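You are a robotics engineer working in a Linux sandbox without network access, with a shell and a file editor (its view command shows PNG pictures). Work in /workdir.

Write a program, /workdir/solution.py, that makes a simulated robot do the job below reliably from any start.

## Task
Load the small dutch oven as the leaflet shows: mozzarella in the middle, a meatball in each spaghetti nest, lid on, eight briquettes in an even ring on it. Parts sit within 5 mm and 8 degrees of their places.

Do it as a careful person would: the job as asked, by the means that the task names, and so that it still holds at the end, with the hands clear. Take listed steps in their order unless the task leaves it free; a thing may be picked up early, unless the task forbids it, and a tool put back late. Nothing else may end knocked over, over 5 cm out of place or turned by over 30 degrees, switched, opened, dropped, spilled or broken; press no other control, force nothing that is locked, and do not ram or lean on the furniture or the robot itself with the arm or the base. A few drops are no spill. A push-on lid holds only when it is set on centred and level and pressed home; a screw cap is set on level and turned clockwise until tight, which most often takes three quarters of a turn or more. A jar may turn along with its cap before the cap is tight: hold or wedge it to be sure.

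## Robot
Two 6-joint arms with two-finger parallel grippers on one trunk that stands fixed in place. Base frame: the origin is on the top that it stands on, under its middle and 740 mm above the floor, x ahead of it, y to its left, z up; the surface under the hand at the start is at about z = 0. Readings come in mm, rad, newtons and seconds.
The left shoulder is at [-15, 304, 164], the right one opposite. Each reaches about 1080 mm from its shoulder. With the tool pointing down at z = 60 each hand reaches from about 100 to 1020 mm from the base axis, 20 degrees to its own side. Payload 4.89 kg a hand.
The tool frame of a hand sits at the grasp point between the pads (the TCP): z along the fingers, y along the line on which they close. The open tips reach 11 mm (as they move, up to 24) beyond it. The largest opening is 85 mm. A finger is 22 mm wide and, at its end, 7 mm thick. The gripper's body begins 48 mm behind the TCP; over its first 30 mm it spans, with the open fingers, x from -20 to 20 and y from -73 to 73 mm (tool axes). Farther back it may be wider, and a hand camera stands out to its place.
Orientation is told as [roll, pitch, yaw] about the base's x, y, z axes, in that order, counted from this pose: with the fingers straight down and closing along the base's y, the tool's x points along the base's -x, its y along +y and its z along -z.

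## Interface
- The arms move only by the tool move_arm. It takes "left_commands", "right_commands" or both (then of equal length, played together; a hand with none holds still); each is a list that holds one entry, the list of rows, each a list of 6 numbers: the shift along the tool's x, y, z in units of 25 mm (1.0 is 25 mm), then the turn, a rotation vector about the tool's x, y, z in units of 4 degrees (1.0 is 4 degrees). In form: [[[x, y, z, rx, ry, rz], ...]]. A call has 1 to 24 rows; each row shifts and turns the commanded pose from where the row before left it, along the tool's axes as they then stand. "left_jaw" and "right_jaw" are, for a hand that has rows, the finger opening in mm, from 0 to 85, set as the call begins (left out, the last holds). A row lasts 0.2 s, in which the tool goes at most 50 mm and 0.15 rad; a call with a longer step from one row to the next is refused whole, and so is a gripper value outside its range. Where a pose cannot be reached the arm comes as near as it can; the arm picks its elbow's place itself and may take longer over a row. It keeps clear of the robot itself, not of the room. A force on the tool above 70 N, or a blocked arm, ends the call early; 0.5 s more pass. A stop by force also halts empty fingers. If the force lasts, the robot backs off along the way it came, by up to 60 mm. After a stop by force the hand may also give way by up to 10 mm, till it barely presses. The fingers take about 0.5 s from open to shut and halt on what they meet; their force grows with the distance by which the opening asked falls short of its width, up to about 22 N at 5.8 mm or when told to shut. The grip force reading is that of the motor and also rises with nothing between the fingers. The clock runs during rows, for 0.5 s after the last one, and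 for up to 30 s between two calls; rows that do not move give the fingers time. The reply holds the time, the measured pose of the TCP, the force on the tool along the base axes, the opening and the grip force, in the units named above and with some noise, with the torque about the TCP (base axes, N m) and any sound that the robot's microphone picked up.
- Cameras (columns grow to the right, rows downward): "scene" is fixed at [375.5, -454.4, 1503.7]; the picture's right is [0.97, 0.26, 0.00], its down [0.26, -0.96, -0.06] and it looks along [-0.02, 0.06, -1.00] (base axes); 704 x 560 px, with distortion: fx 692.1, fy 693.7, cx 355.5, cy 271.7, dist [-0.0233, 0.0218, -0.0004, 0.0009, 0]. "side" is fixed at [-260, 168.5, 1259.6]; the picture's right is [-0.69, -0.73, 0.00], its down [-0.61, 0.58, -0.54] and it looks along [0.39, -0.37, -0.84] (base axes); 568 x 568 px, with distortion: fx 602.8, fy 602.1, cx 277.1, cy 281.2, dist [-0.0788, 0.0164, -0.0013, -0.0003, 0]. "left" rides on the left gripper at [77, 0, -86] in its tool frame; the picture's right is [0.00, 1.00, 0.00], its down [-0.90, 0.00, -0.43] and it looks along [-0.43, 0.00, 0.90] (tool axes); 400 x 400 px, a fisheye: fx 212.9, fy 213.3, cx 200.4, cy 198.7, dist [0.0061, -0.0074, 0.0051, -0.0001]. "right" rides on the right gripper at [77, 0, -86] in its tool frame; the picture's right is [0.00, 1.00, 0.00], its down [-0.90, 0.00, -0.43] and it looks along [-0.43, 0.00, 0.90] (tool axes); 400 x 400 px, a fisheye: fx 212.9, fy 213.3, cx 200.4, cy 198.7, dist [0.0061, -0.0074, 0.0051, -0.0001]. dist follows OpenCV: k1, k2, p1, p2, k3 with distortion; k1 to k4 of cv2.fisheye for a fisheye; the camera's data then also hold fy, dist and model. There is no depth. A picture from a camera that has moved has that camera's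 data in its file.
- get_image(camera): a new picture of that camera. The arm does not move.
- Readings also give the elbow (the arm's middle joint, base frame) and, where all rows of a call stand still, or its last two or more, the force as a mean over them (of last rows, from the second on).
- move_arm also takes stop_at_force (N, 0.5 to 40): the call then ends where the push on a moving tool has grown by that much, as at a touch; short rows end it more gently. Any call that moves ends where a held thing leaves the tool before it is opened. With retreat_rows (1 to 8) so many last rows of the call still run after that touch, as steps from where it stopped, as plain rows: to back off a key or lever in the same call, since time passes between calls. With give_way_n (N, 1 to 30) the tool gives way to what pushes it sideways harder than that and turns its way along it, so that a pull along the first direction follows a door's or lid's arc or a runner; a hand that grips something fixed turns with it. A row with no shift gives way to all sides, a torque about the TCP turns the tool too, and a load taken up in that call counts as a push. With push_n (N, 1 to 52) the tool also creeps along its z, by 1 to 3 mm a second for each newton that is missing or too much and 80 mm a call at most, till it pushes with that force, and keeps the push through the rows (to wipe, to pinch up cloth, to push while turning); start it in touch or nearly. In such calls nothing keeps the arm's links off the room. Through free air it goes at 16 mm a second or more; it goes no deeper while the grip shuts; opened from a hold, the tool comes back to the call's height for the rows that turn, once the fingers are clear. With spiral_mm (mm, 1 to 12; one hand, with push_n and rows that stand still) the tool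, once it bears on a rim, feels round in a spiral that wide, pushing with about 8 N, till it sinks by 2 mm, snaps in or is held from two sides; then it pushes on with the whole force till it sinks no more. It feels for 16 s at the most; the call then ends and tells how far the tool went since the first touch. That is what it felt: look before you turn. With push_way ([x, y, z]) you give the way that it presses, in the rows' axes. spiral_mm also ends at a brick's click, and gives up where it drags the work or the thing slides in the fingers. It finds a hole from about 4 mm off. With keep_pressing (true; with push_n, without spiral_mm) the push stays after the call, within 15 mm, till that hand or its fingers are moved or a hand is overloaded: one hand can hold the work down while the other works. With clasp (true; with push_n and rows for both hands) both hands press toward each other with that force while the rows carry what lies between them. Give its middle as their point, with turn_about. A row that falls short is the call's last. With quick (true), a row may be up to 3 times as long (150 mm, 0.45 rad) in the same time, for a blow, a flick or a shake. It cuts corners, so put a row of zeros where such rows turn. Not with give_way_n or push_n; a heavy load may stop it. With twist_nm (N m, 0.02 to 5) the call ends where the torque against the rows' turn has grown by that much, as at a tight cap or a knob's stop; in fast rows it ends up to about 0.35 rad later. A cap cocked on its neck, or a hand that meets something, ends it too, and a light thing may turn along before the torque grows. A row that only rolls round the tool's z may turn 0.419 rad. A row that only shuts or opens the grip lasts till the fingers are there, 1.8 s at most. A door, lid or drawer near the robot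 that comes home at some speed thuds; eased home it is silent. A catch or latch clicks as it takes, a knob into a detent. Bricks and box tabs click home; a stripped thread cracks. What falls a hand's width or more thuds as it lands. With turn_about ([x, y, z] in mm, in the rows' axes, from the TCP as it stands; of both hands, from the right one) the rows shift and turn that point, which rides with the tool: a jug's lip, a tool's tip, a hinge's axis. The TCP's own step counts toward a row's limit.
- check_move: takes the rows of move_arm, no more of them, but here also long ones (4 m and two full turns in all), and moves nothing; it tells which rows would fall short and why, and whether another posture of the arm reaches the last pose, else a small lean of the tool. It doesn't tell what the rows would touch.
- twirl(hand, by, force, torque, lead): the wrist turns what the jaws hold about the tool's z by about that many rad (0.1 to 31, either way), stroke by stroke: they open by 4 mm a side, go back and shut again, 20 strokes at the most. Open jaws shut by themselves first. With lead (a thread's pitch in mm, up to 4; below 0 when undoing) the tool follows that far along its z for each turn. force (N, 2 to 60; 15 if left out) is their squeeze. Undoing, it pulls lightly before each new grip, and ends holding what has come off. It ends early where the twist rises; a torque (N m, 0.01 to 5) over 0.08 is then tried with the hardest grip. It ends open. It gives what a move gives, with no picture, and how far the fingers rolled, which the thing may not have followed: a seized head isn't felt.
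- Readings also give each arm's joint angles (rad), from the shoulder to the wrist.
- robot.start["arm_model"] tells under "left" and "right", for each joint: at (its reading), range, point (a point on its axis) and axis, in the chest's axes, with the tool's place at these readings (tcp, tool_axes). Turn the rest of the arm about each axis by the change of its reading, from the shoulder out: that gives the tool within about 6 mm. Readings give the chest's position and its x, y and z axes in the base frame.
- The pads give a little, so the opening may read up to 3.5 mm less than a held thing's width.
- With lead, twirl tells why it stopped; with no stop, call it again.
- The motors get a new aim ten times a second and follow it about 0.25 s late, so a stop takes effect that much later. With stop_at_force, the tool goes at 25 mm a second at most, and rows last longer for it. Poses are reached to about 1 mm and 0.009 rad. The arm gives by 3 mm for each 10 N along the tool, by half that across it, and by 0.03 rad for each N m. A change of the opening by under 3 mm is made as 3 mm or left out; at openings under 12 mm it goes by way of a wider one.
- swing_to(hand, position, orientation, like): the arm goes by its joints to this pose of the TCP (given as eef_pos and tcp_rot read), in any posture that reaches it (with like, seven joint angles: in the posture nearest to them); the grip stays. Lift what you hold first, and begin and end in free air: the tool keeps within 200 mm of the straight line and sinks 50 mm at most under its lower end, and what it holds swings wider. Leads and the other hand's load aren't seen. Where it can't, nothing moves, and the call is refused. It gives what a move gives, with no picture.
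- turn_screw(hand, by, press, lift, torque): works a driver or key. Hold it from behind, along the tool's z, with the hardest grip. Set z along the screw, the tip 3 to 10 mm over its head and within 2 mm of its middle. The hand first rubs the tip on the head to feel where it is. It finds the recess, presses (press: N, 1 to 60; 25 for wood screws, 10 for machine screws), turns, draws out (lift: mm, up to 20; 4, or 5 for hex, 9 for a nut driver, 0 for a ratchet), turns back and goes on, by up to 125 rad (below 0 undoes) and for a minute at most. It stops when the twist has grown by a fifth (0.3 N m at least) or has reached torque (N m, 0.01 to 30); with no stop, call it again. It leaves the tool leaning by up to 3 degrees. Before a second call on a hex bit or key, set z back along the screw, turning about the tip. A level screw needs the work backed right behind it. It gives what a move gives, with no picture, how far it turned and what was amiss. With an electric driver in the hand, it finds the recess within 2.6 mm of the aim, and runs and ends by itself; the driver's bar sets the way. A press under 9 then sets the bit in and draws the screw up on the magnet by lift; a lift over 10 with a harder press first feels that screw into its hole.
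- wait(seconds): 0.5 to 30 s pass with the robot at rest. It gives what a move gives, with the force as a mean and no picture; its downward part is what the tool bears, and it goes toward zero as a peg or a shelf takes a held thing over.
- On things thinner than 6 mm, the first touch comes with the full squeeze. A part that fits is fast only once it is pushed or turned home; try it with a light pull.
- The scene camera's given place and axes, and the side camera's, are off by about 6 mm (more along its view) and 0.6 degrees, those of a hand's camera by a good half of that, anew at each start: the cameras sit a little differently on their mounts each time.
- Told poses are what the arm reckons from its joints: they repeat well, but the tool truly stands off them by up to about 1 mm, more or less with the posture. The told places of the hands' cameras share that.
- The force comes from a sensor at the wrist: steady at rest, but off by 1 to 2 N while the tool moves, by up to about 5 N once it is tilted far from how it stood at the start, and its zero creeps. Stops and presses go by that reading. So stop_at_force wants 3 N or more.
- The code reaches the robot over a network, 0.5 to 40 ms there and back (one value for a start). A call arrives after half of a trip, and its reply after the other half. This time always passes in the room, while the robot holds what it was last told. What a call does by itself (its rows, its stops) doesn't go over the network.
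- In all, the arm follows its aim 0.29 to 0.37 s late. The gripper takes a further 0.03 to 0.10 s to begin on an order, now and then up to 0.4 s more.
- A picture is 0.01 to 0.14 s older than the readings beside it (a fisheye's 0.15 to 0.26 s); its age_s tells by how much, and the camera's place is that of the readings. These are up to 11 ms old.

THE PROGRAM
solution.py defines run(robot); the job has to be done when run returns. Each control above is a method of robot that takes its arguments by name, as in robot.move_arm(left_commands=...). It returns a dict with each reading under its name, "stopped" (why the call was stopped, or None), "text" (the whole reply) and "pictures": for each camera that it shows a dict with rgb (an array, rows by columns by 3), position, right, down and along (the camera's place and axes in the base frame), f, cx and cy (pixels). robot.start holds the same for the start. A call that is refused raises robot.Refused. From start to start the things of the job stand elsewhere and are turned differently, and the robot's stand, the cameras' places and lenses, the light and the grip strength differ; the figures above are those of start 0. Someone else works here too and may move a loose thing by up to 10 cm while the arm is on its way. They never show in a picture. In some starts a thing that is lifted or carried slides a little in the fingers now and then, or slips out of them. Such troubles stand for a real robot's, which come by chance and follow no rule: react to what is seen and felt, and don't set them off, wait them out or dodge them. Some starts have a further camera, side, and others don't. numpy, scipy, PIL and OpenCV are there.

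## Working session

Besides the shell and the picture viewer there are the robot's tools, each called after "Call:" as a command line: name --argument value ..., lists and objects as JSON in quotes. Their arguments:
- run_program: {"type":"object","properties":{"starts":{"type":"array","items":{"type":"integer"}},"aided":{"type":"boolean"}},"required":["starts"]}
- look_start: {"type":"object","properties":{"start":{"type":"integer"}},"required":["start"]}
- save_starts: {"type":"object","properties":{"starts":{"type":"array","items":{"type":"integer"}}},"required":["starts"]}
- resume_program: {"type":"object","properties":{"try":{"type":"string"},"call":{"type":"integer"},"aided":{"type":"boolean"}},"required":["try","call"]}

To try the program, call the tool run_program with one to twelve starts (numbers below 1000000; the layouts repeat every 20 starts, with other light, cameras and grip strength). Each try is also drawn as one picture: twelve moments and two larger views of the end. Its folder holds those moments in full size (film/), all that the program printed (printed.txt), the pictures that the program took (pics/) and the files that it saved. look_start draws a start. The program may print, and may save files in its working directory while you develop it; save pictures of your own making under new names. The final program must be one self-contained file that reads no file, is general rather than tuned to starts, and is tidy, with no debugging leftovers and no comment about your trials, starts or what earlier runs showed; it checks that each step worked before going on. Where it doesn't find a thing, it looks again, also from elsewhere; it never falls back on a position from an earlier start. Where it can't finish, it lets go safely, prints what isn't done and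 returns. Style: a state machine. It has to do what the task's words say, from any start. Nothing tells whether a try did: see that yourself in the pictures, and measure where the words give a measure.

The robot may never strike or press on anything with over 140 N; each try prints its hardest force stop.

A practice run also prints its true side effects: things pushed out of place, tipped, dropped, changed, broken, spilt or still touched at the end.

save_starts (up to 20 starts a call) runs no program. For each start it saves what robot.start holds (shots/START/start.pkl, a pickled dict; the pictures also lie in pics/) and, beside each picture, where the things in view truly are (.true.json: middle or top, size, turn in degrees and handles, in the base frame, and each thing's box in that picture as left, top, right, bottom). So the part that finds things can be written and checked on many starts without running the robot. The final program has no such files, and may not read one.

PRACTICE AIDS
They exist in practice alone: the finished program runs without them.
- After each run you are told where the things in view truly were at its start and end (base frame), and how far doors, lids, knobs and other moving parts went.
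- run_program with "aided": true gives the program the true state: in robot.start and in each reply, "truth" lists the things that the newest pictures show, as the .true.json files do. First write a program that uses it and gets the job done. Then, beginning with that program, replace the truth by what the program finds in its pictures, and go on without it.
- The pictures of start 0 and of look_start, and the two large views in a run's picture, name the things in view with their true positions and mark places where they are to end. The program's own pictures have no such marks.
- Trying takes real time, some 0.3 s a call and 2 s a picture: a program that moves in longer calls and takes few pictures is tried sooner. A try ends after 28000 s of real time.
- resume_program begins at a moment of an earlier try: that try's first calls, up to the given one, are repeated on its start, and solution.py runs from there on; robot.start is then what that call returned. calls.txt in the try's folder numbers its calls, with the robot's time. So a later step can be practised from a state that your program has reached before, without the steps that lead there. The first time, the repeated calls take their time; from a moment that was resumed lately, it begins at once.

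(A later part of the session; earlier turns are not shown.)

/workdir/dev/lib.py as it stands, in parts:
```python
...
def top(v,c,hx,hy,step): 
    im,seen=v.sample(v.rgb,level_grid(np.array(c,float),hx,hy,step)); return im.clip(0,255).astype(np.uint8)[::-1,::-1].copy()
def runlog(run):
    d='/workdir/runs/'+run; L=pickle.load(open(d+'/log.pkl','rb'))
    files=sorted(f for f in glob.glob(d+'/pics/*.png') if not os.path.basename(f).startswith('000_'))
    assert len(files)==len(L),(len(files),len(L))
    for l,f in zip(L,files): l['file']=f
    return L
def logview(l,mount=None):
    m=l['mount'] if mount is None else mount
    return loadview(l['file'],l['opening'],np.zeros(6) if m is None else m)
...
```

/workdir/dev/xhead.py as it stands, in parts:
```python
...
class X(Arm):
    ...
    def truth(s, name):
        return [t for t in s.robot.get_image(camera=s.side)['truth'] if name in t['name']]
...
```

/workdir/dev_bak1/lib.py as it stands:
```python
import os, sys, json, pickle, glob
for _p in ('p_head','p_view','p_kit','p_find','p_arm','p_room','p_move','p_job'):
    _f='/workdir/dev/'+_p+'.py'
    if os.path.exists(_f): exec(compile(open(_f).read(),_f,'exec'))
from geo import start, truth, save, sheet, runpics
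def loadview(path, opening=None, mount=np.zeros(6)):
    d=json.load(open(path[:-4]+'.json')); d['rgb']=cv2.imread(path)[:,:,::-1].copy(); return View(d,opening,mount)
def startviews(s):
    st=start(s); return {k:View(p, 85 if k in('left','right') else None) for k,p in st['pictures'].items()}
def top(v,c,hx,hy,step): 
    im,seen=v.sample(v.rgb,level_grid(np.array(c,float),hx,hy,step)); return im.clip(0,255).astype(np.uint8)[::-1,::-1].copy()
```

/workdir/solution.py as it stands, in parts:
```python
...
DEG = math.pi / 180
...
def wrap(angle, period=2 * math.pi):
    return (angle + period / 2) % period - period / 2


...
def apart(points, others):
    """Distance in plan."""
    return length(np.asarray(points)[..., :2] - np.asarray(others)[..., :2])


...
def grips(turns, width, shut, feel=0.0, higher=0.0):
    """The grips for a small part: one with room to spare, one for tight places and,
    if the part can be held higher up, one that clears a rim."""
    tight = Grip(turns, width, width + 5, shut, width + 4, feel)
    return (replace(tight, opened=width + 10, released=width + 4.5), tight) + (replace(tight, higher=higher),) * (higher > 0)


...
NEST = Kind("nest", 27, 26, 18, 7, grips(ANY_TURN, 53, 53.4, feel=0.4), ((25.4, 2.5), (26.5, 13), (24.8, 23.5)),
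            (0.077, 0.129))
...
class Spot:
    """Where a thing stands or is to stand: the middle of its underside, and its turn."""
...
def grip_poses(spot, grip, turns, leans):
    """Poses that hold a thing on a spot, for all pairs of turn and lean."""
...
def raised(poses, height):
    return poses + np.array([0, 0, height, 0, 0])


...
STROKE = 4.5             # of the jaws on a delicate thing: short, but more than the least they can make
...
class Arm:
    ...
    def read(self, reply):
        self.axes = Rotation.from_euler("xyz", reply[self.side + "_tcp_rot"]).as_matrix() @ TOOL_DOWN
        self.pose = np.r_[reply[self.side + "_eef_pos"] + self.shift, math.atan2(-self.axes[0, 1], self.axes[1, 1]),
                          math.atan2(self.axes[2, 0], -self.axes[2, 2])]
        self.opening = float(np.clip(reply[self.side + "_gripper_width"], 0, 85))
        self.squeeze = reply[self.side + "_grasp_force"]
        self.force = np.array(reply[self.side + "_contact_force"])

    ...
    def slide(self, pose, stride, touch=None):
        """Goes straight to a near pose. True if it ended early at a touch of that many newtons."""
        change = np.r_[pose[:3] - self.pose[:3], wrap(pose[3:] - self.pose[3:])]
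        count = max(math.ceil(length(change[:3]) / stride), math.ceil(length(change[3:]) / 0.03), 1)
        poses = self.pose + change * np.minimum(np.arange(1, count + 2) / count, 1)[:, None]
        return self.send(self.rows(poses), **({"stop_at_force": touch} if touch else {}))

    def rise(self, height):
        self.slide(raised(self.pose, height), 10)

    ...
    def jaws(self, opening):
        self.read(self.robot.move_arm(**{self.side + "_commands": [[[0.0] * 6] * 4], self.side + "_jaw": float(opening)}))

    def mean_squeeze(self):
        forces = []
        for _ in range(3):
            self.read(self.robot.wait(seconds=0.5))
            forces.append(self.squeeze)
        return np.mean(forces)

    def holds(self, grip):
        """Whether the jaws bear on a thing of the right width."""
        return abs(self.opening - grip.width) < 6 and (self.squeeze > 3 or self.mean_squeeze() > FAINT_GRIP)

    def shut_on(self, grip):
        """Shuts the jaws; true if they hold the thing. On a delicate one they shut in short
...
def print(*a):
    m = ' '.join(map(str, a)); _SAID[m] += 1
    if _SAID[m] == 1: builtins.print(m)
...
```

```bash
cd /workdir/dev; awk '/^TURN/{f=1} /^APPROACH.*meatball/{f=0} f' ../runs/037_start104/trace.txt | grep -v "jaw 5[3-9]\|jaw 5[0-2]\|jaw 4" | cut -c1-170 | head -130; python3 t71.py nest ../runs/037_start*
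```

```text
TURN t=155 call=93 left nest
      94 jaw 63.00 [219.8 130.1  96.3] F [ 1.1  0.4 -0.7] w 63.2 g 0.0  
      98 rows 16 [283.8 151.3  28.8] F [0.  0.6 1.6] w 63.2 g 0.0  
        mean squeeze 0.53 w 53.6
        mean squeeze 0.27 w 53.6
        mean squeeze 0.33 w 53.6
        mean squeeze 0.07 w 53.6
        mean squeeze 1.13 w 52.8
      128 rows 13 [262.8 140.9  46.3] F [ 1.1 -0.2 -1.7] w 52.8 g 1.7  
      130 rows 24 [271.6 145.2  44.8] F [-0.4  0.1  0. ] w 57.9 g 0.0  
      131 rows 24 [280.5 150.7  42.5] F [0.  0.5 1. ] w 57.9 g 0.0  
      132 rows 6 [282.3 151.7  42.3] F [-0.9  0.3  1.9] w 57.9 g 0.0  
        mean squeeze 0.07 w 54.1
        mean squeeze 0.07 w 52.8
        mean squeeze 0.07 w 52.8
        mean squeeze 0.03 w 52.8
        mean squeeze 0.07 w 51.5
        mean squeeze 0.03 w 51.5
        mean squeeze 0.13 w 50.9
        mean squeeze 0.10 w 50.9
        mean squeeze 0.10 w 50.9
        mean squeeze 0.07 w 49.6
        mean squeeze 0.07 w 49.6
        mean squeeze 0.10 w 48.8
        mean squeeze 0.10 w 48.8
        mean squeeze 0.07 w 48.8
        mean squeeze 0.07 w 47.7
        mean squeeze 0.07 w 47.7
        mean squeeze 0.03 w 46.7
   SNAG the fingers missed the nest
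RECOVER t=337 call=216 left nest
INSPECT t=344 call=220 left nest
    pic 16 call 223 left [352.  -52.3 147.4] [59.9 13.2]
    pic 17 call 226 left [391.1 -45.7 120.2] [74.9 12.6]
   oven [ 324.4 -100.     0. ] -0.2 shift [-0.4 -0.1] done 1 cpu 0.6
      mozz off goal [-0.1 -0.5  0. ]  q1.00 err [-0.7 -0.5  0.4] 
APPROACH t=350 call=226 left nest
    pic 18 call 230 left [251.6 164.5  95. ] [-74.7  12.6]
   thing [237.9 218.8   4. ] q1.00 err [-0.1 -0.2  0. ]
PICK t=359 call=230 left nest
      231 jaw 63.00 [252.1 164.6  95. ] F [0.5 0.8 0.2] w 63.2 g 0.1  
    pic 19 call 234 left [239.3 216.1  70.5] [-59.9  14.2]
      235 rows 4 [240.8 216.4  56.7] F [0.7 0.7 0.1] w 63.2 g 0.0  
      236 rows 10 [240.1 215.7  34.6] F [0.2 0.5 0.4] w 63.2 g 0.1  
        mean squeeze 0.20 w 53.1
        mean squeeze 0.03 w 53.1
        mean squeeze 0.03 w 53.1
        mean squeeze 0.03 w 52.5
        mean squeeze 0.13 w 52.5
        mean squeeze 0.07 w 51.2
        mean squeeze 0.03 w 51.2
        mean squeeze 0.77 w 50.4
        mean squeeze 0.30 w 50.4
        mean squeeze 0.33 w 50.4
        mean squeeze 0.43 w 50.9
        mean squeeze 0.37 w 50.9
        mean squeeze 0.10 w 50.9
        mean squeeze 0.50 w 49.9
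        mean squeeze 1.60 w 49.9
        mean squeeze 1.73 w 49.9
   thing [237.9 218.8   3.9] q1.00 err [-0.1 -0.2 -0.1]
PLACE t=466 call=315 left nest
    pic 20 call 319 left [373.5 -99.5 159.5] [179.9  13.9]
   in hand [ -97.9 -256.7   96.3] tilt 19 
        mean squeeze 0.00 w 49.3
   SNAG the nest is no longer in the hand
RECOVER t=476 call=322 left nest
        mean squeeze 0.07 w 49.3
    pic 21 call 332 left [319.6 -84.9 229. ] [164.7  13.1]
   known {'briq': 6, 'nest': 2, 'meat': 3, 'lid': 1, 'mozz': 1}
INSPECT t=487 call=332 left nest
    pic 22 call 335 left [270.3 -85.8 146.9] [165.3  13.1]
    pic 23 call 338 left [ 391.4 -154.5  121. ] [-75.3  12.8]
   oven [324.4 -99.8   0. ] -0.2 shift [-0.4 -0.1] done 1 cpu 0.7
      mozz off goal [-0.1 -0.3  0. ]  q1.00 err [-0.6 -0.1  0.4] 
APPROACH t=496 call=338 left nest
    pic 24 call 341 left [255.6 133.   96.7] [-149.8   13. ]
   thing [304.5 156.3   4. ] q1.00 err [-0.5 -0.7  5. ] TILT19
PICK t=502 call=341 left nest
      342 jaw 63.00 [256.  133.1  96.7] F [ 0.1  0.2 -0.6] w 63.2 g 0.0  
    pic 25 call 345 left [304.4 156.3  70. ] [-60.3   0. ]
      346 rows 3 [305.7 157.2  62.7] F [0.1 0.5 0.5] w 63.2 g 0.0  
      347 rows 10 [304.9 155.7  40.2] F [0.4 0.5 0.5] w 63.2 g 0.1  
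        mean squeeze 0.53 w 53.1
        mean squeeze 0.27 w 53.6
        mean squeeze 0.40 w 53.6
        mean squeeze 0.50 w 53.6
        mean squeeze 0.40 w 53.6
        mean squeeze 0.83 w 53.1
        mean squeeze 0.73 w 53.1
        mean squeeze 0.67 w 53.1
        mean squeeze 0.43 w 53.6
        mean squeeze 1.23 w 52.8
        mean squeeze 0.97 w 52.8
   thing [304.8 156.4   9. ] q1.00 err [-0.2 -0.6 10. ] TILT19
PLACE t=579 call=401 left nest
    pic 26 call 404 left [376.7 -99.8 160.6] [-0.5 -0.1]
   in hand [-0.3 -0.1 -1.8] tilt 18 
        mean squeeze 1.23 w 52.8
      408 rows 18 [377.1 -99.7  77.6] F [-0.3  0.5  0.6] w 52.8 g 1.2  
      409 rows 15 [377.1 -99.8  63.3] F [-0.6  0.6  0.3] w 52.5 g 0.1  
INSPECT t=601 call=412 left nest
    pic 27 call 415 left [ 381.1 -100.2  147.8] [ 0.3 13.3]
   oven [324.8 -99.9   0. ] -0.2 shift [-0.5  0.2] done 2 cpu 0.5
      mozz off goal [-0.4 -0.5  0. ]  q1.00 err [-0.7 -0.4  0.4] 
      nest off goal [-0.5  0.6  0. ]  q0.97 err [-0.4 -0.5  0.4] 
APPROACH t=603 call=415 left nest
    pic 28 call 418 left [264.  170.3  96.3] [-60.1  13.3]
   thing [236.6 217.8   4. ] q1.00 err [-0.4 -0.2  0. ]
PICK t=607 call=418 left nest
      419 jaw 63.00 [264.5 170.1  96.4] F [0.6 0.8 0.9] w 63.2 g 0.1  
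    pic 29 call 422 left [238.6 215.1  70.1] [-60.  14.]
      423 rows 4 [238.  214.   56.6] F [ 0.3  0.5 -0.1] w 63.2 g 0.1  
      424 rows 10 [238.7 214.7  34.2] F [0.2 0.5 0.4] w 63.2 g 0.1  
        mean squeeze 0.07 w 53.1
        mean squeeze 0.10 w 53.1
        mean squeeze 0.10 w 53.1
        mean squeeze 0.03 w 52.5
        mean squeeze 0.07 w 52.5
        mean squeeze 0.03 w 51.2
        mean squeeze 0.07 w 51.2
        mean squeeze 1.17 w 50.9
        mean squeeze 0.77 w 50.9
   thing [236.5 217.7   3.7] q1.00 err [-0.5 -0.3 -0.3]
PLACE t=670 call=468 left nest
    pic 30 call 471 left [301.3 -57.2 159.9] [-60.1  14.2]
   in hand [ 0.1  0.5 -0. ] tilt 0 
        mean squeeze 1.23 w 50.9
      475 rows 18 [300.8 -58.2  76.3] F [0.7 0.8 0.5] w 50.9 g 0.8  
      476 rows 14 [300.8 -58.1  64. ] F [0.4 0.7 0.7] w 50.9 g 0.5  
037_104   ok     lean  14 ask 50.6 under 0.0 after 0.77 g 0.8,0.5 | 0.1 0.1 0.1 0.0 0.1 0.0 0.1 1.2
037_104   ok     lean  21 ask 52.6 under 0.0 after 1.43 g 1.2,1.0 | 0.2 0.1 1.2
037_106   ok     lean -14 ask 52.6 under 0.0 after 0.87 g 1.0,0.9 | 0.1 0.1 1.2
037_104   ok     lean   0 ask 52.5 under 0.9 after 0.97 g 1.2,0.1 | 0.4 0.5 0.4 0.8 0.7 0.7 0.4 1.2
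037_106   ok     lean -14 ask 50.4 under 0.0 after 1.1 g 1.0,1.2 | 0.1 0.2 0.3 0.0 0.3 0.1 0.1 1.2
037_106   BEHIND lean  14 ask 50.0 under 0.2 after 0.1 g  | 0.0 0.0 0.1 0.2 0.1 0.7 0.5 1.4
037_104   LEFT   lean  14 ask 49.6 under 1.0 after 1.73 g  | 0.8 0.3 0.3 0.4 0.4 0.1 0.5 1.6
037_106   ok     lean   0 ask 49.7 under 0.5 after 1.4 g 1.8,1.2 | 0.0 0.2 0.1 0.1 0.1 0.9 0.1 1.7
```

```bash
cd /workdir/dev; cat xb.sh; cat m4.py; head -3 ../runs/034_start86/calls.txt | cut -c1-200; grep -n "resum\|repeat" ../runs/034_start86/calls.txt | head; sed -n 55,70p ../runs/034_start86/calls.txt | cut -c1-140; grep -n "PICK.*nest" -A4 ../runs/036_start104/trace.txt | head -12 | cut -c1-120
```

```text
#!/bin/bash
cd /workdir/dev; cat p_head.py p_view.py p_kit.py p_find.py p_arm.py p_room.py p_move.py xhead.py $1 > ../solution.py
def run(robot):
    a = X(robot, 'right'); home = a.pose.copy()
    for dyaw in (0, 8, 16, 24, 32, -8, -16, -24):
        a.jaws(63); a.slide(home + [0, 0, 0, dyaw * DEG, 0], 2); out = []; ask = 53.; n = 0
        while ask > 45 and n < 9:
            a.jaws(ask + 4.5)
            r = robot.move_arm(right_commands=[[[0.] * 6] * 4], right_jaw=float(ask)); f = a.mean_squeeze()
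            if f > 0.3 or n: out.append('%.1f:%.1f%s' % (ask, f, '!' if r['stopped'] else '')); n += 1
            if r['stopped']: break
            ask -= 0.5
        print(dyaw, *out)
    a.jaws(63); a.rise(30)
1 0.5 s check_move
2 6.0 s move_arm
3 7.2 s move_arm
55 88.3 s get_image
56 89.1 s check_move
57 94.5 s move_arm
58 94.5 s get_image
59 97.1 s move_arm
60 97.1 s check_move
61 100.6 s move_arm
62 100.6 s get_image
63 102.1 s move_arm
64 104.9 s move_arm
65 105.9 s wait
66 107.4 s move_arm
67 108.5 s move_arm
68 110.1 s move_arm
69 111.8 s move_arm
70 112.8 s wait
61:PICK t=140 call=81 left nest
62-      82 jaw 63.00 [219.1 129.8  95.8] F [ 1.1  0.  -0.2] w 63.2 g 0.0  
63-    pic 15 call 85 left [270.9 143.2  70.2] [-90.1   0.1]
64-      86 rows 4 [271.2 143.9  57.7] F [ 0.5 -0.3  0.4] w 63.2 g 0.0  
65-      87 rows 10 [272.2 144.   35.7] F [-0.4  0.1  0.1] w 63.2 g 0.1  
--
106:PICK t=232 call=145 left nest
107-      146 jaw 63.00 [252.  165.1  95.7] F [0.7 0.6 0. ] w 63.2 g 0.0  
108-    pic 19 call 149 left [239.6 215.6  70.2] [-60.  14.]
109-      150 rows 4 [240.4 216.3  56.8] F [ 0.6  0.5 -0.2] w 63.2 g 0.2  
110-      151 rows 10 [240.4 216.3  34.6] F [0.4 0.2 0.2] w 63.2 g 0.1  
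--
```

```bash
cd /workdir/dev; cat xhead.py; cat > t72.py <<'E'
from lib import *
L=runlog('036_start104')
l=L[18]; v=logview(l)
im=top(v,[238,219,10],130,130,0.33)
l2=L[15]; im2=top(logview(l2),[272,144,17],60,60,0.1523)
h=min(im.shape[0],im2.shape[0])
cv2.imwrite('/tmp/tr.png',np.hstack([im[:h],im2[:h]])[:,:,::-1])
E
python3 t72.py
```

```text
np.set_printoptions(precision=1, suppress=True, linewidth=200)
class X(Arm):
    def __init__(s, robot, side):
        s.robot, s.side, s.load, s.shift = robot, side, None, np.zeros(3)
        s.read(robot.wait(seconds=0.5))
    def truth(s, name):
        return [t for t in s.robot.get_image(camera=s.side)['truth'] if name in t['name']]
    def still(s):
        r = s.robot.move_arm(**{s.side + '_commands': [[[0.] * 6] * 2]}); s.read(r); return np.array(r[s.side + '_mean force'])
```

View /tmp/tr.png

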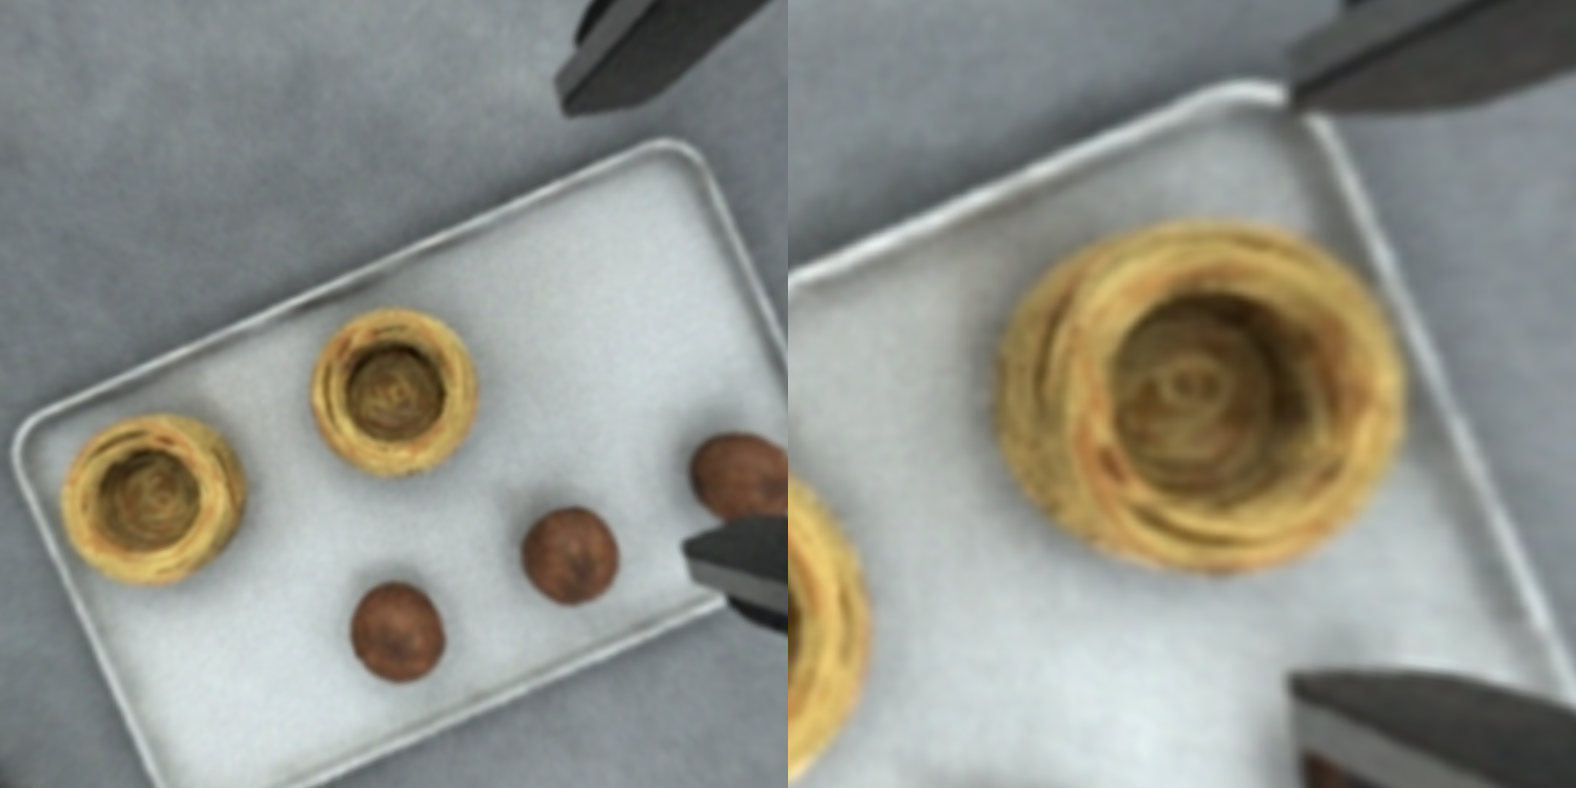

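```bash
cd /workdir/dev; cat > m5.py <<'E'
def run(robot):
    a = X(robot, 'left'); grip = NEST.grips[0]
    def where():
        t = min(a.truth('nest'), key=lambda t: apart(np.array(t['centre']), a.pose)); return t
    def pose(t, yaw, deeper, lean=0.):
        return grip_poses(Spot(np.array([*t['centre'][:2], t['centre'][2] - 13.]), 0, NEST), replace(grip, higher=-deeper), [yaw], np.array([lean]))[0, 0]
    for yaw in (-60, -75, -45, -90):
        t = where(); p = pose(t, yaw * DEG, 0); a.slide(raised(p, 35), 5); a.slide(p, 2.5); a.shut_on(grip); a.rise(35)
        if a.holds(grip): break
        a.jaws(63)
    p = pose(dict(centre=[340, 235, 13]), -60 * DEG, 0); a.slide(raised(p, 39), 8); a.slide(p, 2.5); a.jaws(63); a.rise(35)
    for yaw in range(-135, 31, 15):
        for deeper in (0, 3, 6):
            t = where(); p = pose(t, yaw * DEG, deeper); a.slide(raised(p, 35), 8); a.slide(p, 5)
            seq = []; asked = 53.4
            while asked > 47:
                a.jaws(asked + STROKE); a.jaws(asked); f = a.mean_squeeze(); seq.append(f)
                if f > 0.9: break
                asked -= 0.15 if f > 0.25 else 0.45
            note = ''
            try:
                a.rise(30); up = a.mean_squeeze()
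                for way in (1, -2, 1): a.slide(a.pose + [0, 20 * way, 0, 0, 0], 20)
            except Snag as e: note = 'LEFT'; up = -1
            print('rel %4.0f deeper %d ask %.1f f %.1f up %.1f end %.1f %s tilt %d' % ((yaw - t['yaw']) % 180, deeper, asked, f, up, a.mean_squeeze(), note, t['tilt']))
            if a.mean_squeeze() > 0.25: a.slide(p, 5)
            a.jaws(63); a.slide(raised(p, 35), 8)
E
./xb.sh m5.py; python -m py_compile ../solution.py
```

```text
(no output)
```

Call:
resume_program --try "036_start104" --call 149 --aided true

```text
start 104: the program ran to its end; ended at 2418 s after 1732 calls; force stops 0; side effects: none; picture: runs/038_start104/film.png
truly, at the start (base frame, mm): small oven lid middle [316.0, -404.0, 26.0], turned -39.0 degrees; mozzarella piece middle [138.0, 273.0, 15.0], turned 114.0 degrees; spaghetti nest middle [205.0, 294.0, 17.0], turned -66.0 degrees; frozen meatball middle [162.0, 218.0, 18.0], turned -66.0 degrees; spaghetti nest middle [238.0, 219.0, 17.0], turned 4.0 degrees; frozen meatball middle [187.0, 163.0, 18.0], turned 34.0 degrees; spaghetti nest middle [272.0, 144.0, 17.0], turned 74.0 degrees; frozen meatball middle [211.0, 108.0, 18.0], turned 134.0 degrees; quick-light briquette middle [438.0, 321.0, 17.0], turned -91.0 degrees; quick-light briquette middle [436.0, 253.0, 17.0], turned -87.0 degrees; quick-light briquette middle [434.0, 185.0, 17.0], turned -94.0 degrees; quick-light briquette middle [431.0, 117.0, 17.0], turned -97.0 degrees; quick-light briquette middle [506.0, 318.0, 17.0], turned -99.0 degrees; quick-light briquette middle [504.0, 250.0, 17.0], turned -98.0 degrees; quick-light briquette middle [502.0, 182.0, 17.0], turned -93.0 degrees; quick-light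 briquette middle [499.0, 114.0, 17.0], turned -99.0 degrees
truly, at the end (base frame, mm): small oven lid middle [316.0, -404.0, 26.0], turned -39.0 degrees; mozzarella piece middle [325.0, -100.0, 44.0], turned 114.0 degrees; spaghetti nest middle [205.0, 294.0, 17.0], turned -66.0 degrees; frozen meatball middle [162.0, 218.0, 18.0], turned -66.0 degrees; spaghetti nest middle [342.0, 241.0, 13.0], turned 4.0 degrees; frozen meatball middle [187.0, 163.0, 18.0], turned 34.0 degrees; spaghetti nest middle [379.0, -100.0, 46.0], turned 163.0 degrees; frozen meatball middle [211.0, 108.0, 18.0], turned 134.0 degrees; quick-light briquette middle [438.0, 321.0, 17.0], turned -91.0 degrees; quick-light briquette middle [436.0, 253.0, 17.0], turned -87.0 degrees; quick-light briquette middle [434.0, 185.0, 17.0], turned -94.0 degrees; quick-light briquette middle [431.0, 117.0, 17.0], turned -97.0 degrees; quick-light briquette middle [506.0, 318.0, 17.0], turned -99.0 degrees; quick-light briquette middle [504.0, 250.0, 17.0], turned -98.0 degrees; quick-light briquette middle [502.0, 182.0, 17.0], turned -93.0 degrees; quick-light briquette middle [499.0, 114.0, 17.0], turned -99.0 degrees
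rel   41 deeper 0 ask 52.9 f 0.9 up 1.0 end 1.1  tilt 0
rel   41 deeper 3 ask 52.6 f 1.8 up 1.5 end 1.5  tilt 0
rel   41 deeper 6 ask 52.9 f 1.2 up 0.9 end 1.0  tilt 0
rel   56 deeper 0 ask 52.0 f 1.4 up 1.4 end 1.1  tilt 0
rel   56 deeper 3 ask 52.0 f 1.4 up 1.2 end 0.6  tilt 0
rel   57 deeper 6 ask 51.4 f 1.3 up 1.2 end 1.0  tilt 0
rel   72 deeper 0 ask 50.7 f 1.2 up 1.8 end 1.6  tilt 0
rel   72 deeper 3 ask 50.7 f 1.4 up 1.1 end 1.3  tilt 0
rel   72 deeper 6 ask 50.7 f 1.1 up 1.3 end 1.2  tilt 0
rel   87 deeper 0 ask 52.9 f 1.4 up 1.0 end 1.4  tilt 0
rel   87 deeper 3 ask 52.7 f 1.8 up 1.5 end 1.6  tilt 0
rel   86 deeper 6 ask 52.9 f 1.2 up 1.2 end 1.0  tilt 0
rel  100 deeper 0 ask 52.0 f 1.2 up 1.1 end 0.9  tilt 0
rel  101 deeper 3 ask 51.4 f 1.4 up 1.7 end 1.8  tilt 0
rel  102 deeper 6 ask 52.0 f 1.1 up 1.0 end 0.9  tilt 0
rel  117 deeper 0 ask 50.2 f 1.7 up 1.8 end 1.6  tilt 0
rel  116 deeper 3 ask 51.0 f 1.0 up 0.7 end 1.4  tilt 0
rel  116 deeper 6 ask 50.7 f 1.3 up 1.1 end 1.0  tilt 0
rel  131 deeper 0 ask 53.4 f 1.6 up 1.2 end 0.9  tilt 0
rel  131 deeper 3 ask 52.6 f 1.2 up 1.2 end 0.8  tilt 0
rel  131 deeper 6 ask 52.6 f 1.7 up 1.1 end 1.4  tilt 0
rel  146 deeper 0 ask 52.0 f 1.3 up 1.0 end 1.5  tilt 0
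rel  147 deeper 3 ask 52.0 f 1.0 up 0.6 end 0.6  tilt 0
rel  147 deeper 6 ask 51.6 f 1.2 up 1.4 end 0.9  tilt 0
rel  162 deeper 0 ask 50.1 f 1.7 up 1.6 end 1.6  tilt 0
rel  161 deeper 3 ask 50.7 f 1.0 up 1.2 end 1.1  tilt 0
rel  162 deeper 6 ask 51.1 f 1.1 up 0.7 end 0.5  tilt 0
rel  177 deeper 0 ask 52.8 f 1.3 up 1.2 end 1.2  tilt 0
rel  176 deeper 3 ask 52.8 f 1.0 up 1.1 end 1.3  tilt 0
rel  176 deeper 6 ask 52.6 f 1.1 up 1.1 end 1.0  tilt 0
rel   11 deeper 0 ask 52.0 f 1.1 up 1.0 end 0.5  tilt 0
rel   11 deeper 3 ask 52.0 f 1.3 up 0.9 end 1.0  tilt 0
rel   11 deeper 6 ask 51.7 f 1.5 up 1.4 end 1.3  tilt 0
rel   27 deeper 0 ask 49.8 f 1.9 up 1.8 end 1.6  tilt 0
rel   26 deeper 3 ask 51.0 f 1.3 up 1.1 end 1.0  tilt 0
rel   26 deeper 6 ask 50.8 f 1.4 up 1.4 end 1.6  tilt 0
```

```bash
cd /workdir/dev; python3 - <<'E'
s=open('m5.py').read()
a=s.index('    for yaw in range(-135'); b=s.index("            seq = []")
s=s[:a]+'''    for lean, rel in [(l, r) for l in (0, 14, 21, -14) for r in (107, 113, 119, 158)]:
        for deeper in (-0.7, 1.8):
            t = where(); yaw = wrap((t['yaw'] + rel + 60) * DEG, math.pi) / DEG - 60
            p = pose(t, yaw * DEG, deeper, lean * DEG); a.slide(raised(p, 35), 8); a.slide(p, 5)
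'''+s[b:]
s=s.replace('asked = 53.4','asked = 51.8').replace("'rel %4.0f deeper %d","'lean %d rel %4.0f deeper %.1f").replace("% ((yaw","% (lean, (yaw").replace('f > 0.9','f > 1.1').replace('0.15 if','0.1 if').replace('0.45','0.4')
open('m6.py','w').write(s)
E
./xb.sh m6.py; python -m py_compile ../solution.py
```

```text
(no output)
```

Call:
resume_program --try "036_start104" --call 149 --aided true

```text
start 104: the program ran to its end; ended at 2966 s after 2163 calls; force stops 0; side effects: pasta nest broken; picture: runs/039_start104/film.png
truly, at the start (base frame, mm): small oven lid middle [316.0, -404.0, 26.0], turned -39.0 degrees; mozzarella piece middle [138.0, 273.0, 15.0], turned 114.0 degrees; spaghetti nest middle [205.0, 294.0, 17.0], turned -66.0 degrees; frozen meatball middle [162.0, 218.0, 18.0], turned -66.0 degrees; spaghetti nest middle [238.0, 219.0, 17.0], turned 4.0 degrees; frozen meatball middle [187.0, 163.0, 18.0], turned 34.0 degrees; spaghetti nest middle [272.0, 144.0, 17.0], turned 74.0 degrees; frozen meatball middle [211.0, 108.0, 18.0], turned 134.0 degrees; quick-light briquette middle [438.0, 321.0, 17.0], turned -91.0 degrees; quick-light briquette middle [436.0, 253.0, 17.0], turned -87.0 degrees; quick-light briquette middle [434.0, 185.0, 17.0], turned -94.0 degrees; quick-light briquette middle [431.0, 117.0, 17.0], turned -97.0 degrees; quick-light briquette middle [506.0, 318.0, 17.0], turned -99.0 degrees; quick-light briquette middle [504.0, 250.0, 17.0], turned -98.0 degrees; quick-light briquette middle [502.0, 182.0, 17.0], turned -93.0 degrees; quick-light briquette middle [499.0, 114.0, 17.0], turned -99.0 degrees
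truly, at the end (base frame, mm): small oven lid middle [316.0, -404.0, 26.0], turned -39.0 degrees; mozzarella piece middle [325.0, -100.0, 44.0], turned 114.0 degrees; spaghetti nest middle [205.0, 294.0, 17.0], turned -66.0 degrees; frozen meatball middle [162.0, 218.0, 18.0], turned -66.0 degrees; spaghetti nest middle [363.0, 252.0, 12.0], turned 3.0 degrees; frozen meatball middle [187.0, 163.0, 18.0], turned 34.0 degrees; spaghetti nest middle [379.0, -100.0, 46.0], turned 163.0 degrees; frozen meatball middle [211.0, 108.0, 18.0], turned 134.0 degrees; quick-light briquette middle [438.0, 321.0, 17.0], turned -91.0 degrees; quick-light briquette middle [436.0, 253.0, 17.0], turned -87.0 degrees; quick-light briquette middle [434.0, 185.0, 17.0], turned -94.0 degrees; quick-light briquette middle [431.0, 117.0, 17.0], turned -97.0 degrees; quick-light briquette middle [506.0, 318.0, 17.0], turned -99.0 degrees; quick-light briquette middle [504.0, 250.0, 17.0], turned -98.0 degrees; quick-light briquette middle [502.0, 182.0, 17.0], turned -93.0 degrees; quick-light briquette middle [499.0, 114.0, 17.0], turned -99.0 degrees
lean 0 rel  107 deeper -0.7 ask 50.4 f 1.3 up 1.3 end 1.2  tilt 0
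lean 0 rel  107 deeper 1.8 ask 50.8 f 1.3 up 0.9 end 1.1  tilt 0
lean 0 rel  113 deeper -0.7 ask 49.0 f 1.4 up 1.3 end 1.5  tilt 0
lean 0 rel  113 deeper 1.8 ask 50.6 f 1.8 up 0.1 end 0.1  tilt 0
lean 0 rel  119 deeper -0.7 ask 50.3 f 1.3 up 1.5 end 1.2  tilt 0
lean 0 rel  119 deeper 1.8 ask 51.8 f 1.2 up 1.1 end 1.0  tilt 0
lean 0 rel  158 deeper -0.7 ask 49.0 f 1.4 up 0.1 end 0.1  tilt 0
lean 0 rel  158 deeper 1.8 ask 50.7 f 1.7 up 1.4 end 1.3  tilt 0
lean 14 rel  107 deeper -0.7 ask 49.4 f 1.3 up 1.2 end 1.6  tilt 2
lean 14 rel  107 deeper 1.8 ask 49.9 f 1.4 up 1.2 end 1.2  tilt 2
lean 14 rel  113 deeper -0.7 ask 48.3 f 1.2 up 1.3 end 1.2  tilt 2
lean 14 rel  113 deeper 1.8 ask 50.2 f 1.1 up 1.0 end 0.9  tilt 2
lean 14 rel  119 deeper -0.7 ask 49.7 f 1.3 up 1.1 end 1.2  tilt 2
lean 14 rel  119 deeper 1.8 ask 49.8 f 1.5 up 1.0 end 1.0  tilt 2
lean 14 rel  158 deeper -0.7 ask 47.0 f 1.6 up 1.5 end 1.3  tilt 2
lean 14 rel  158 deeper 1.8 ask 48.8 f 1.3 up 1.3 end 1.4  tilt 2
lean 21 rel  107 deeper -0.7 ask 48.8 f 1.2 up 0.0 end 0.1  tilt 2
lean 21 rel  107 deeper 1.8 ask 49.9 f 1.3 up 0.8 end 0.8  tilt 2
lean 21 rel  113 deeper -0.7 ask 48.6 f 1.2 up 0.1 end 0.1  tilt 2
lean 21 rel  113 deeper 1.8 ask 50.2 f 1.3 up 1.2 end 1.5  tilt 2
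lean 21 rel  119 deeper -0.7 ask 49.7 f 1.1 up 1.2 end 1.2  tilt 2
lean 21 rel  119 deeper 1.8 ask 49.5 f 1.7 up 1.3 end 1.5  tilt 2
lean 21 rel  158 deeper -0.7 ask 47.2 f 1.6 up 1.3 end 1.6  tilt 2
lean 21 rel  158 deeper 1.8 ask 49.1 f 1.2 up 1.1 end 1.1  tilt 2
lean -14 rel  107 deeper -0.7 ask 50.0 f 1.3 up 1.2 end 0.9  tilt 2
lean -14 rel  107 deeper 1.8 ask 49.9 f 1.5 up 1.4 end 1.1  tilt 2
lean -14 rel  113 deeper -0.7 ask 48.1 f 1.6 up 1.5 end 1.3  tilt 2
lean -14 rel  113 deeper 1.8 ask 50.2 f 1.4 up 1.0 end 1.2  tilt 2
lean -14 rel  119 deeper -0.7 ask 49.4 f 1.3 up 0.0 end 0.1  tilt 2
lean -14 rel  119 deeper 1.8 ask 49.4 f 1.8 up 1.3 end 1.3  tilt 2
lean -14 rel  158 deeper -0.7 ask 47.3 f 1.2 up 1.4 end 1.0  tilt 2
lean -14 rel  158 deeper 1.8 ask 49.1 f 1.5 up 1.3 end 1.2  tilt 2
```

```bash
cd /workdir/dev; ls ../runs/039_start104/pics | wc -l; ls ../runs/039_start104/pics | grep png | tail -40 | tr '\n' ' '; grep -n get_image ../runs/039_start104/calls.txt | tail -36 | cut -d: -f2 | tr '\n' ';'; cat > t73.py <<'E'
from lib import *
fs=sorted(f for f in glob.glob('../runs/039_start104/pics/*.png') if not os.path.basename(f).startswith('000'))[-32:]
t=[]
for i,f in enumerate(fs[:20]):
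    im=cv2.imread(f)[130:290,120:280]; im=cv2.resize(im,None,fx=1.6,fy=1.6); cv2.putText(im,str(i+1),(4,20),0,0.7,(0,0,255),2); t.append(im)
cv2.imwrite('/tmp/n.png',np.vstack([np.hstack(t[i:i+5]) for i in range(0,20,5)]))
E
python3 t73.py
```

```text
68
1004_left.png 1054_left.png 1155_left.png 1225_left.png 1310_left.png 1370_left.png 1464_left.png 1524_left.png 1579_left.png 1644_left.png 1749_left.png 179_left.png 1819_left.png 181_left.png 1874_left.png 1934_left.png 2039_left.png 2098_left.png 2152_left.png 2222_left.png 2321_left.png 237_left.png 289_left.png 336_left.png 398_left.png 469_left.png 525_left.png 550_left.png 610_left.png 660_left.png 732_left.png 793_left.png 889_left.png 949_left.png 142 227.0 s get_image;145 231.7 s get_image;149 236.2 s get_image;151 237.2 s get_image;202 309.7 s get_image;251 371.1 s get_image;295 425.4 s get_image;354 499.9 s get_image;422 582.4 s get_image;476 649.9 s get_image;500 679.4 s get_image;558 753.9 s get_image;607 816.6 s get_image;677 909.4 s get_image;736 983.4 s get_image;830 1101.5 s get_image;889 1174.9 s get_image;943 1242.2 s get_image;992 1302.8 s get_image;1091 1430.3 s get_image;1160 1515.8 s get_image;1244 1623.5 s get_image;1303 1696.5 s get_image;1396 1810.7 s get_image;1455 1883.7 s get_image;1509 1951.0 s get_image;1573 2031.0 s get_image;1677 2165.5 s get_image;1746 2251.4 s get_image;1801 2326.5 s get_image;1860 2400.1 s get_image;1964 2530.0 s get_image;2023 2603.4 s get_image;2076 2668.7 s get_image;2145 2754.2 s get_image;2244 2880.9 s get_image;
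```

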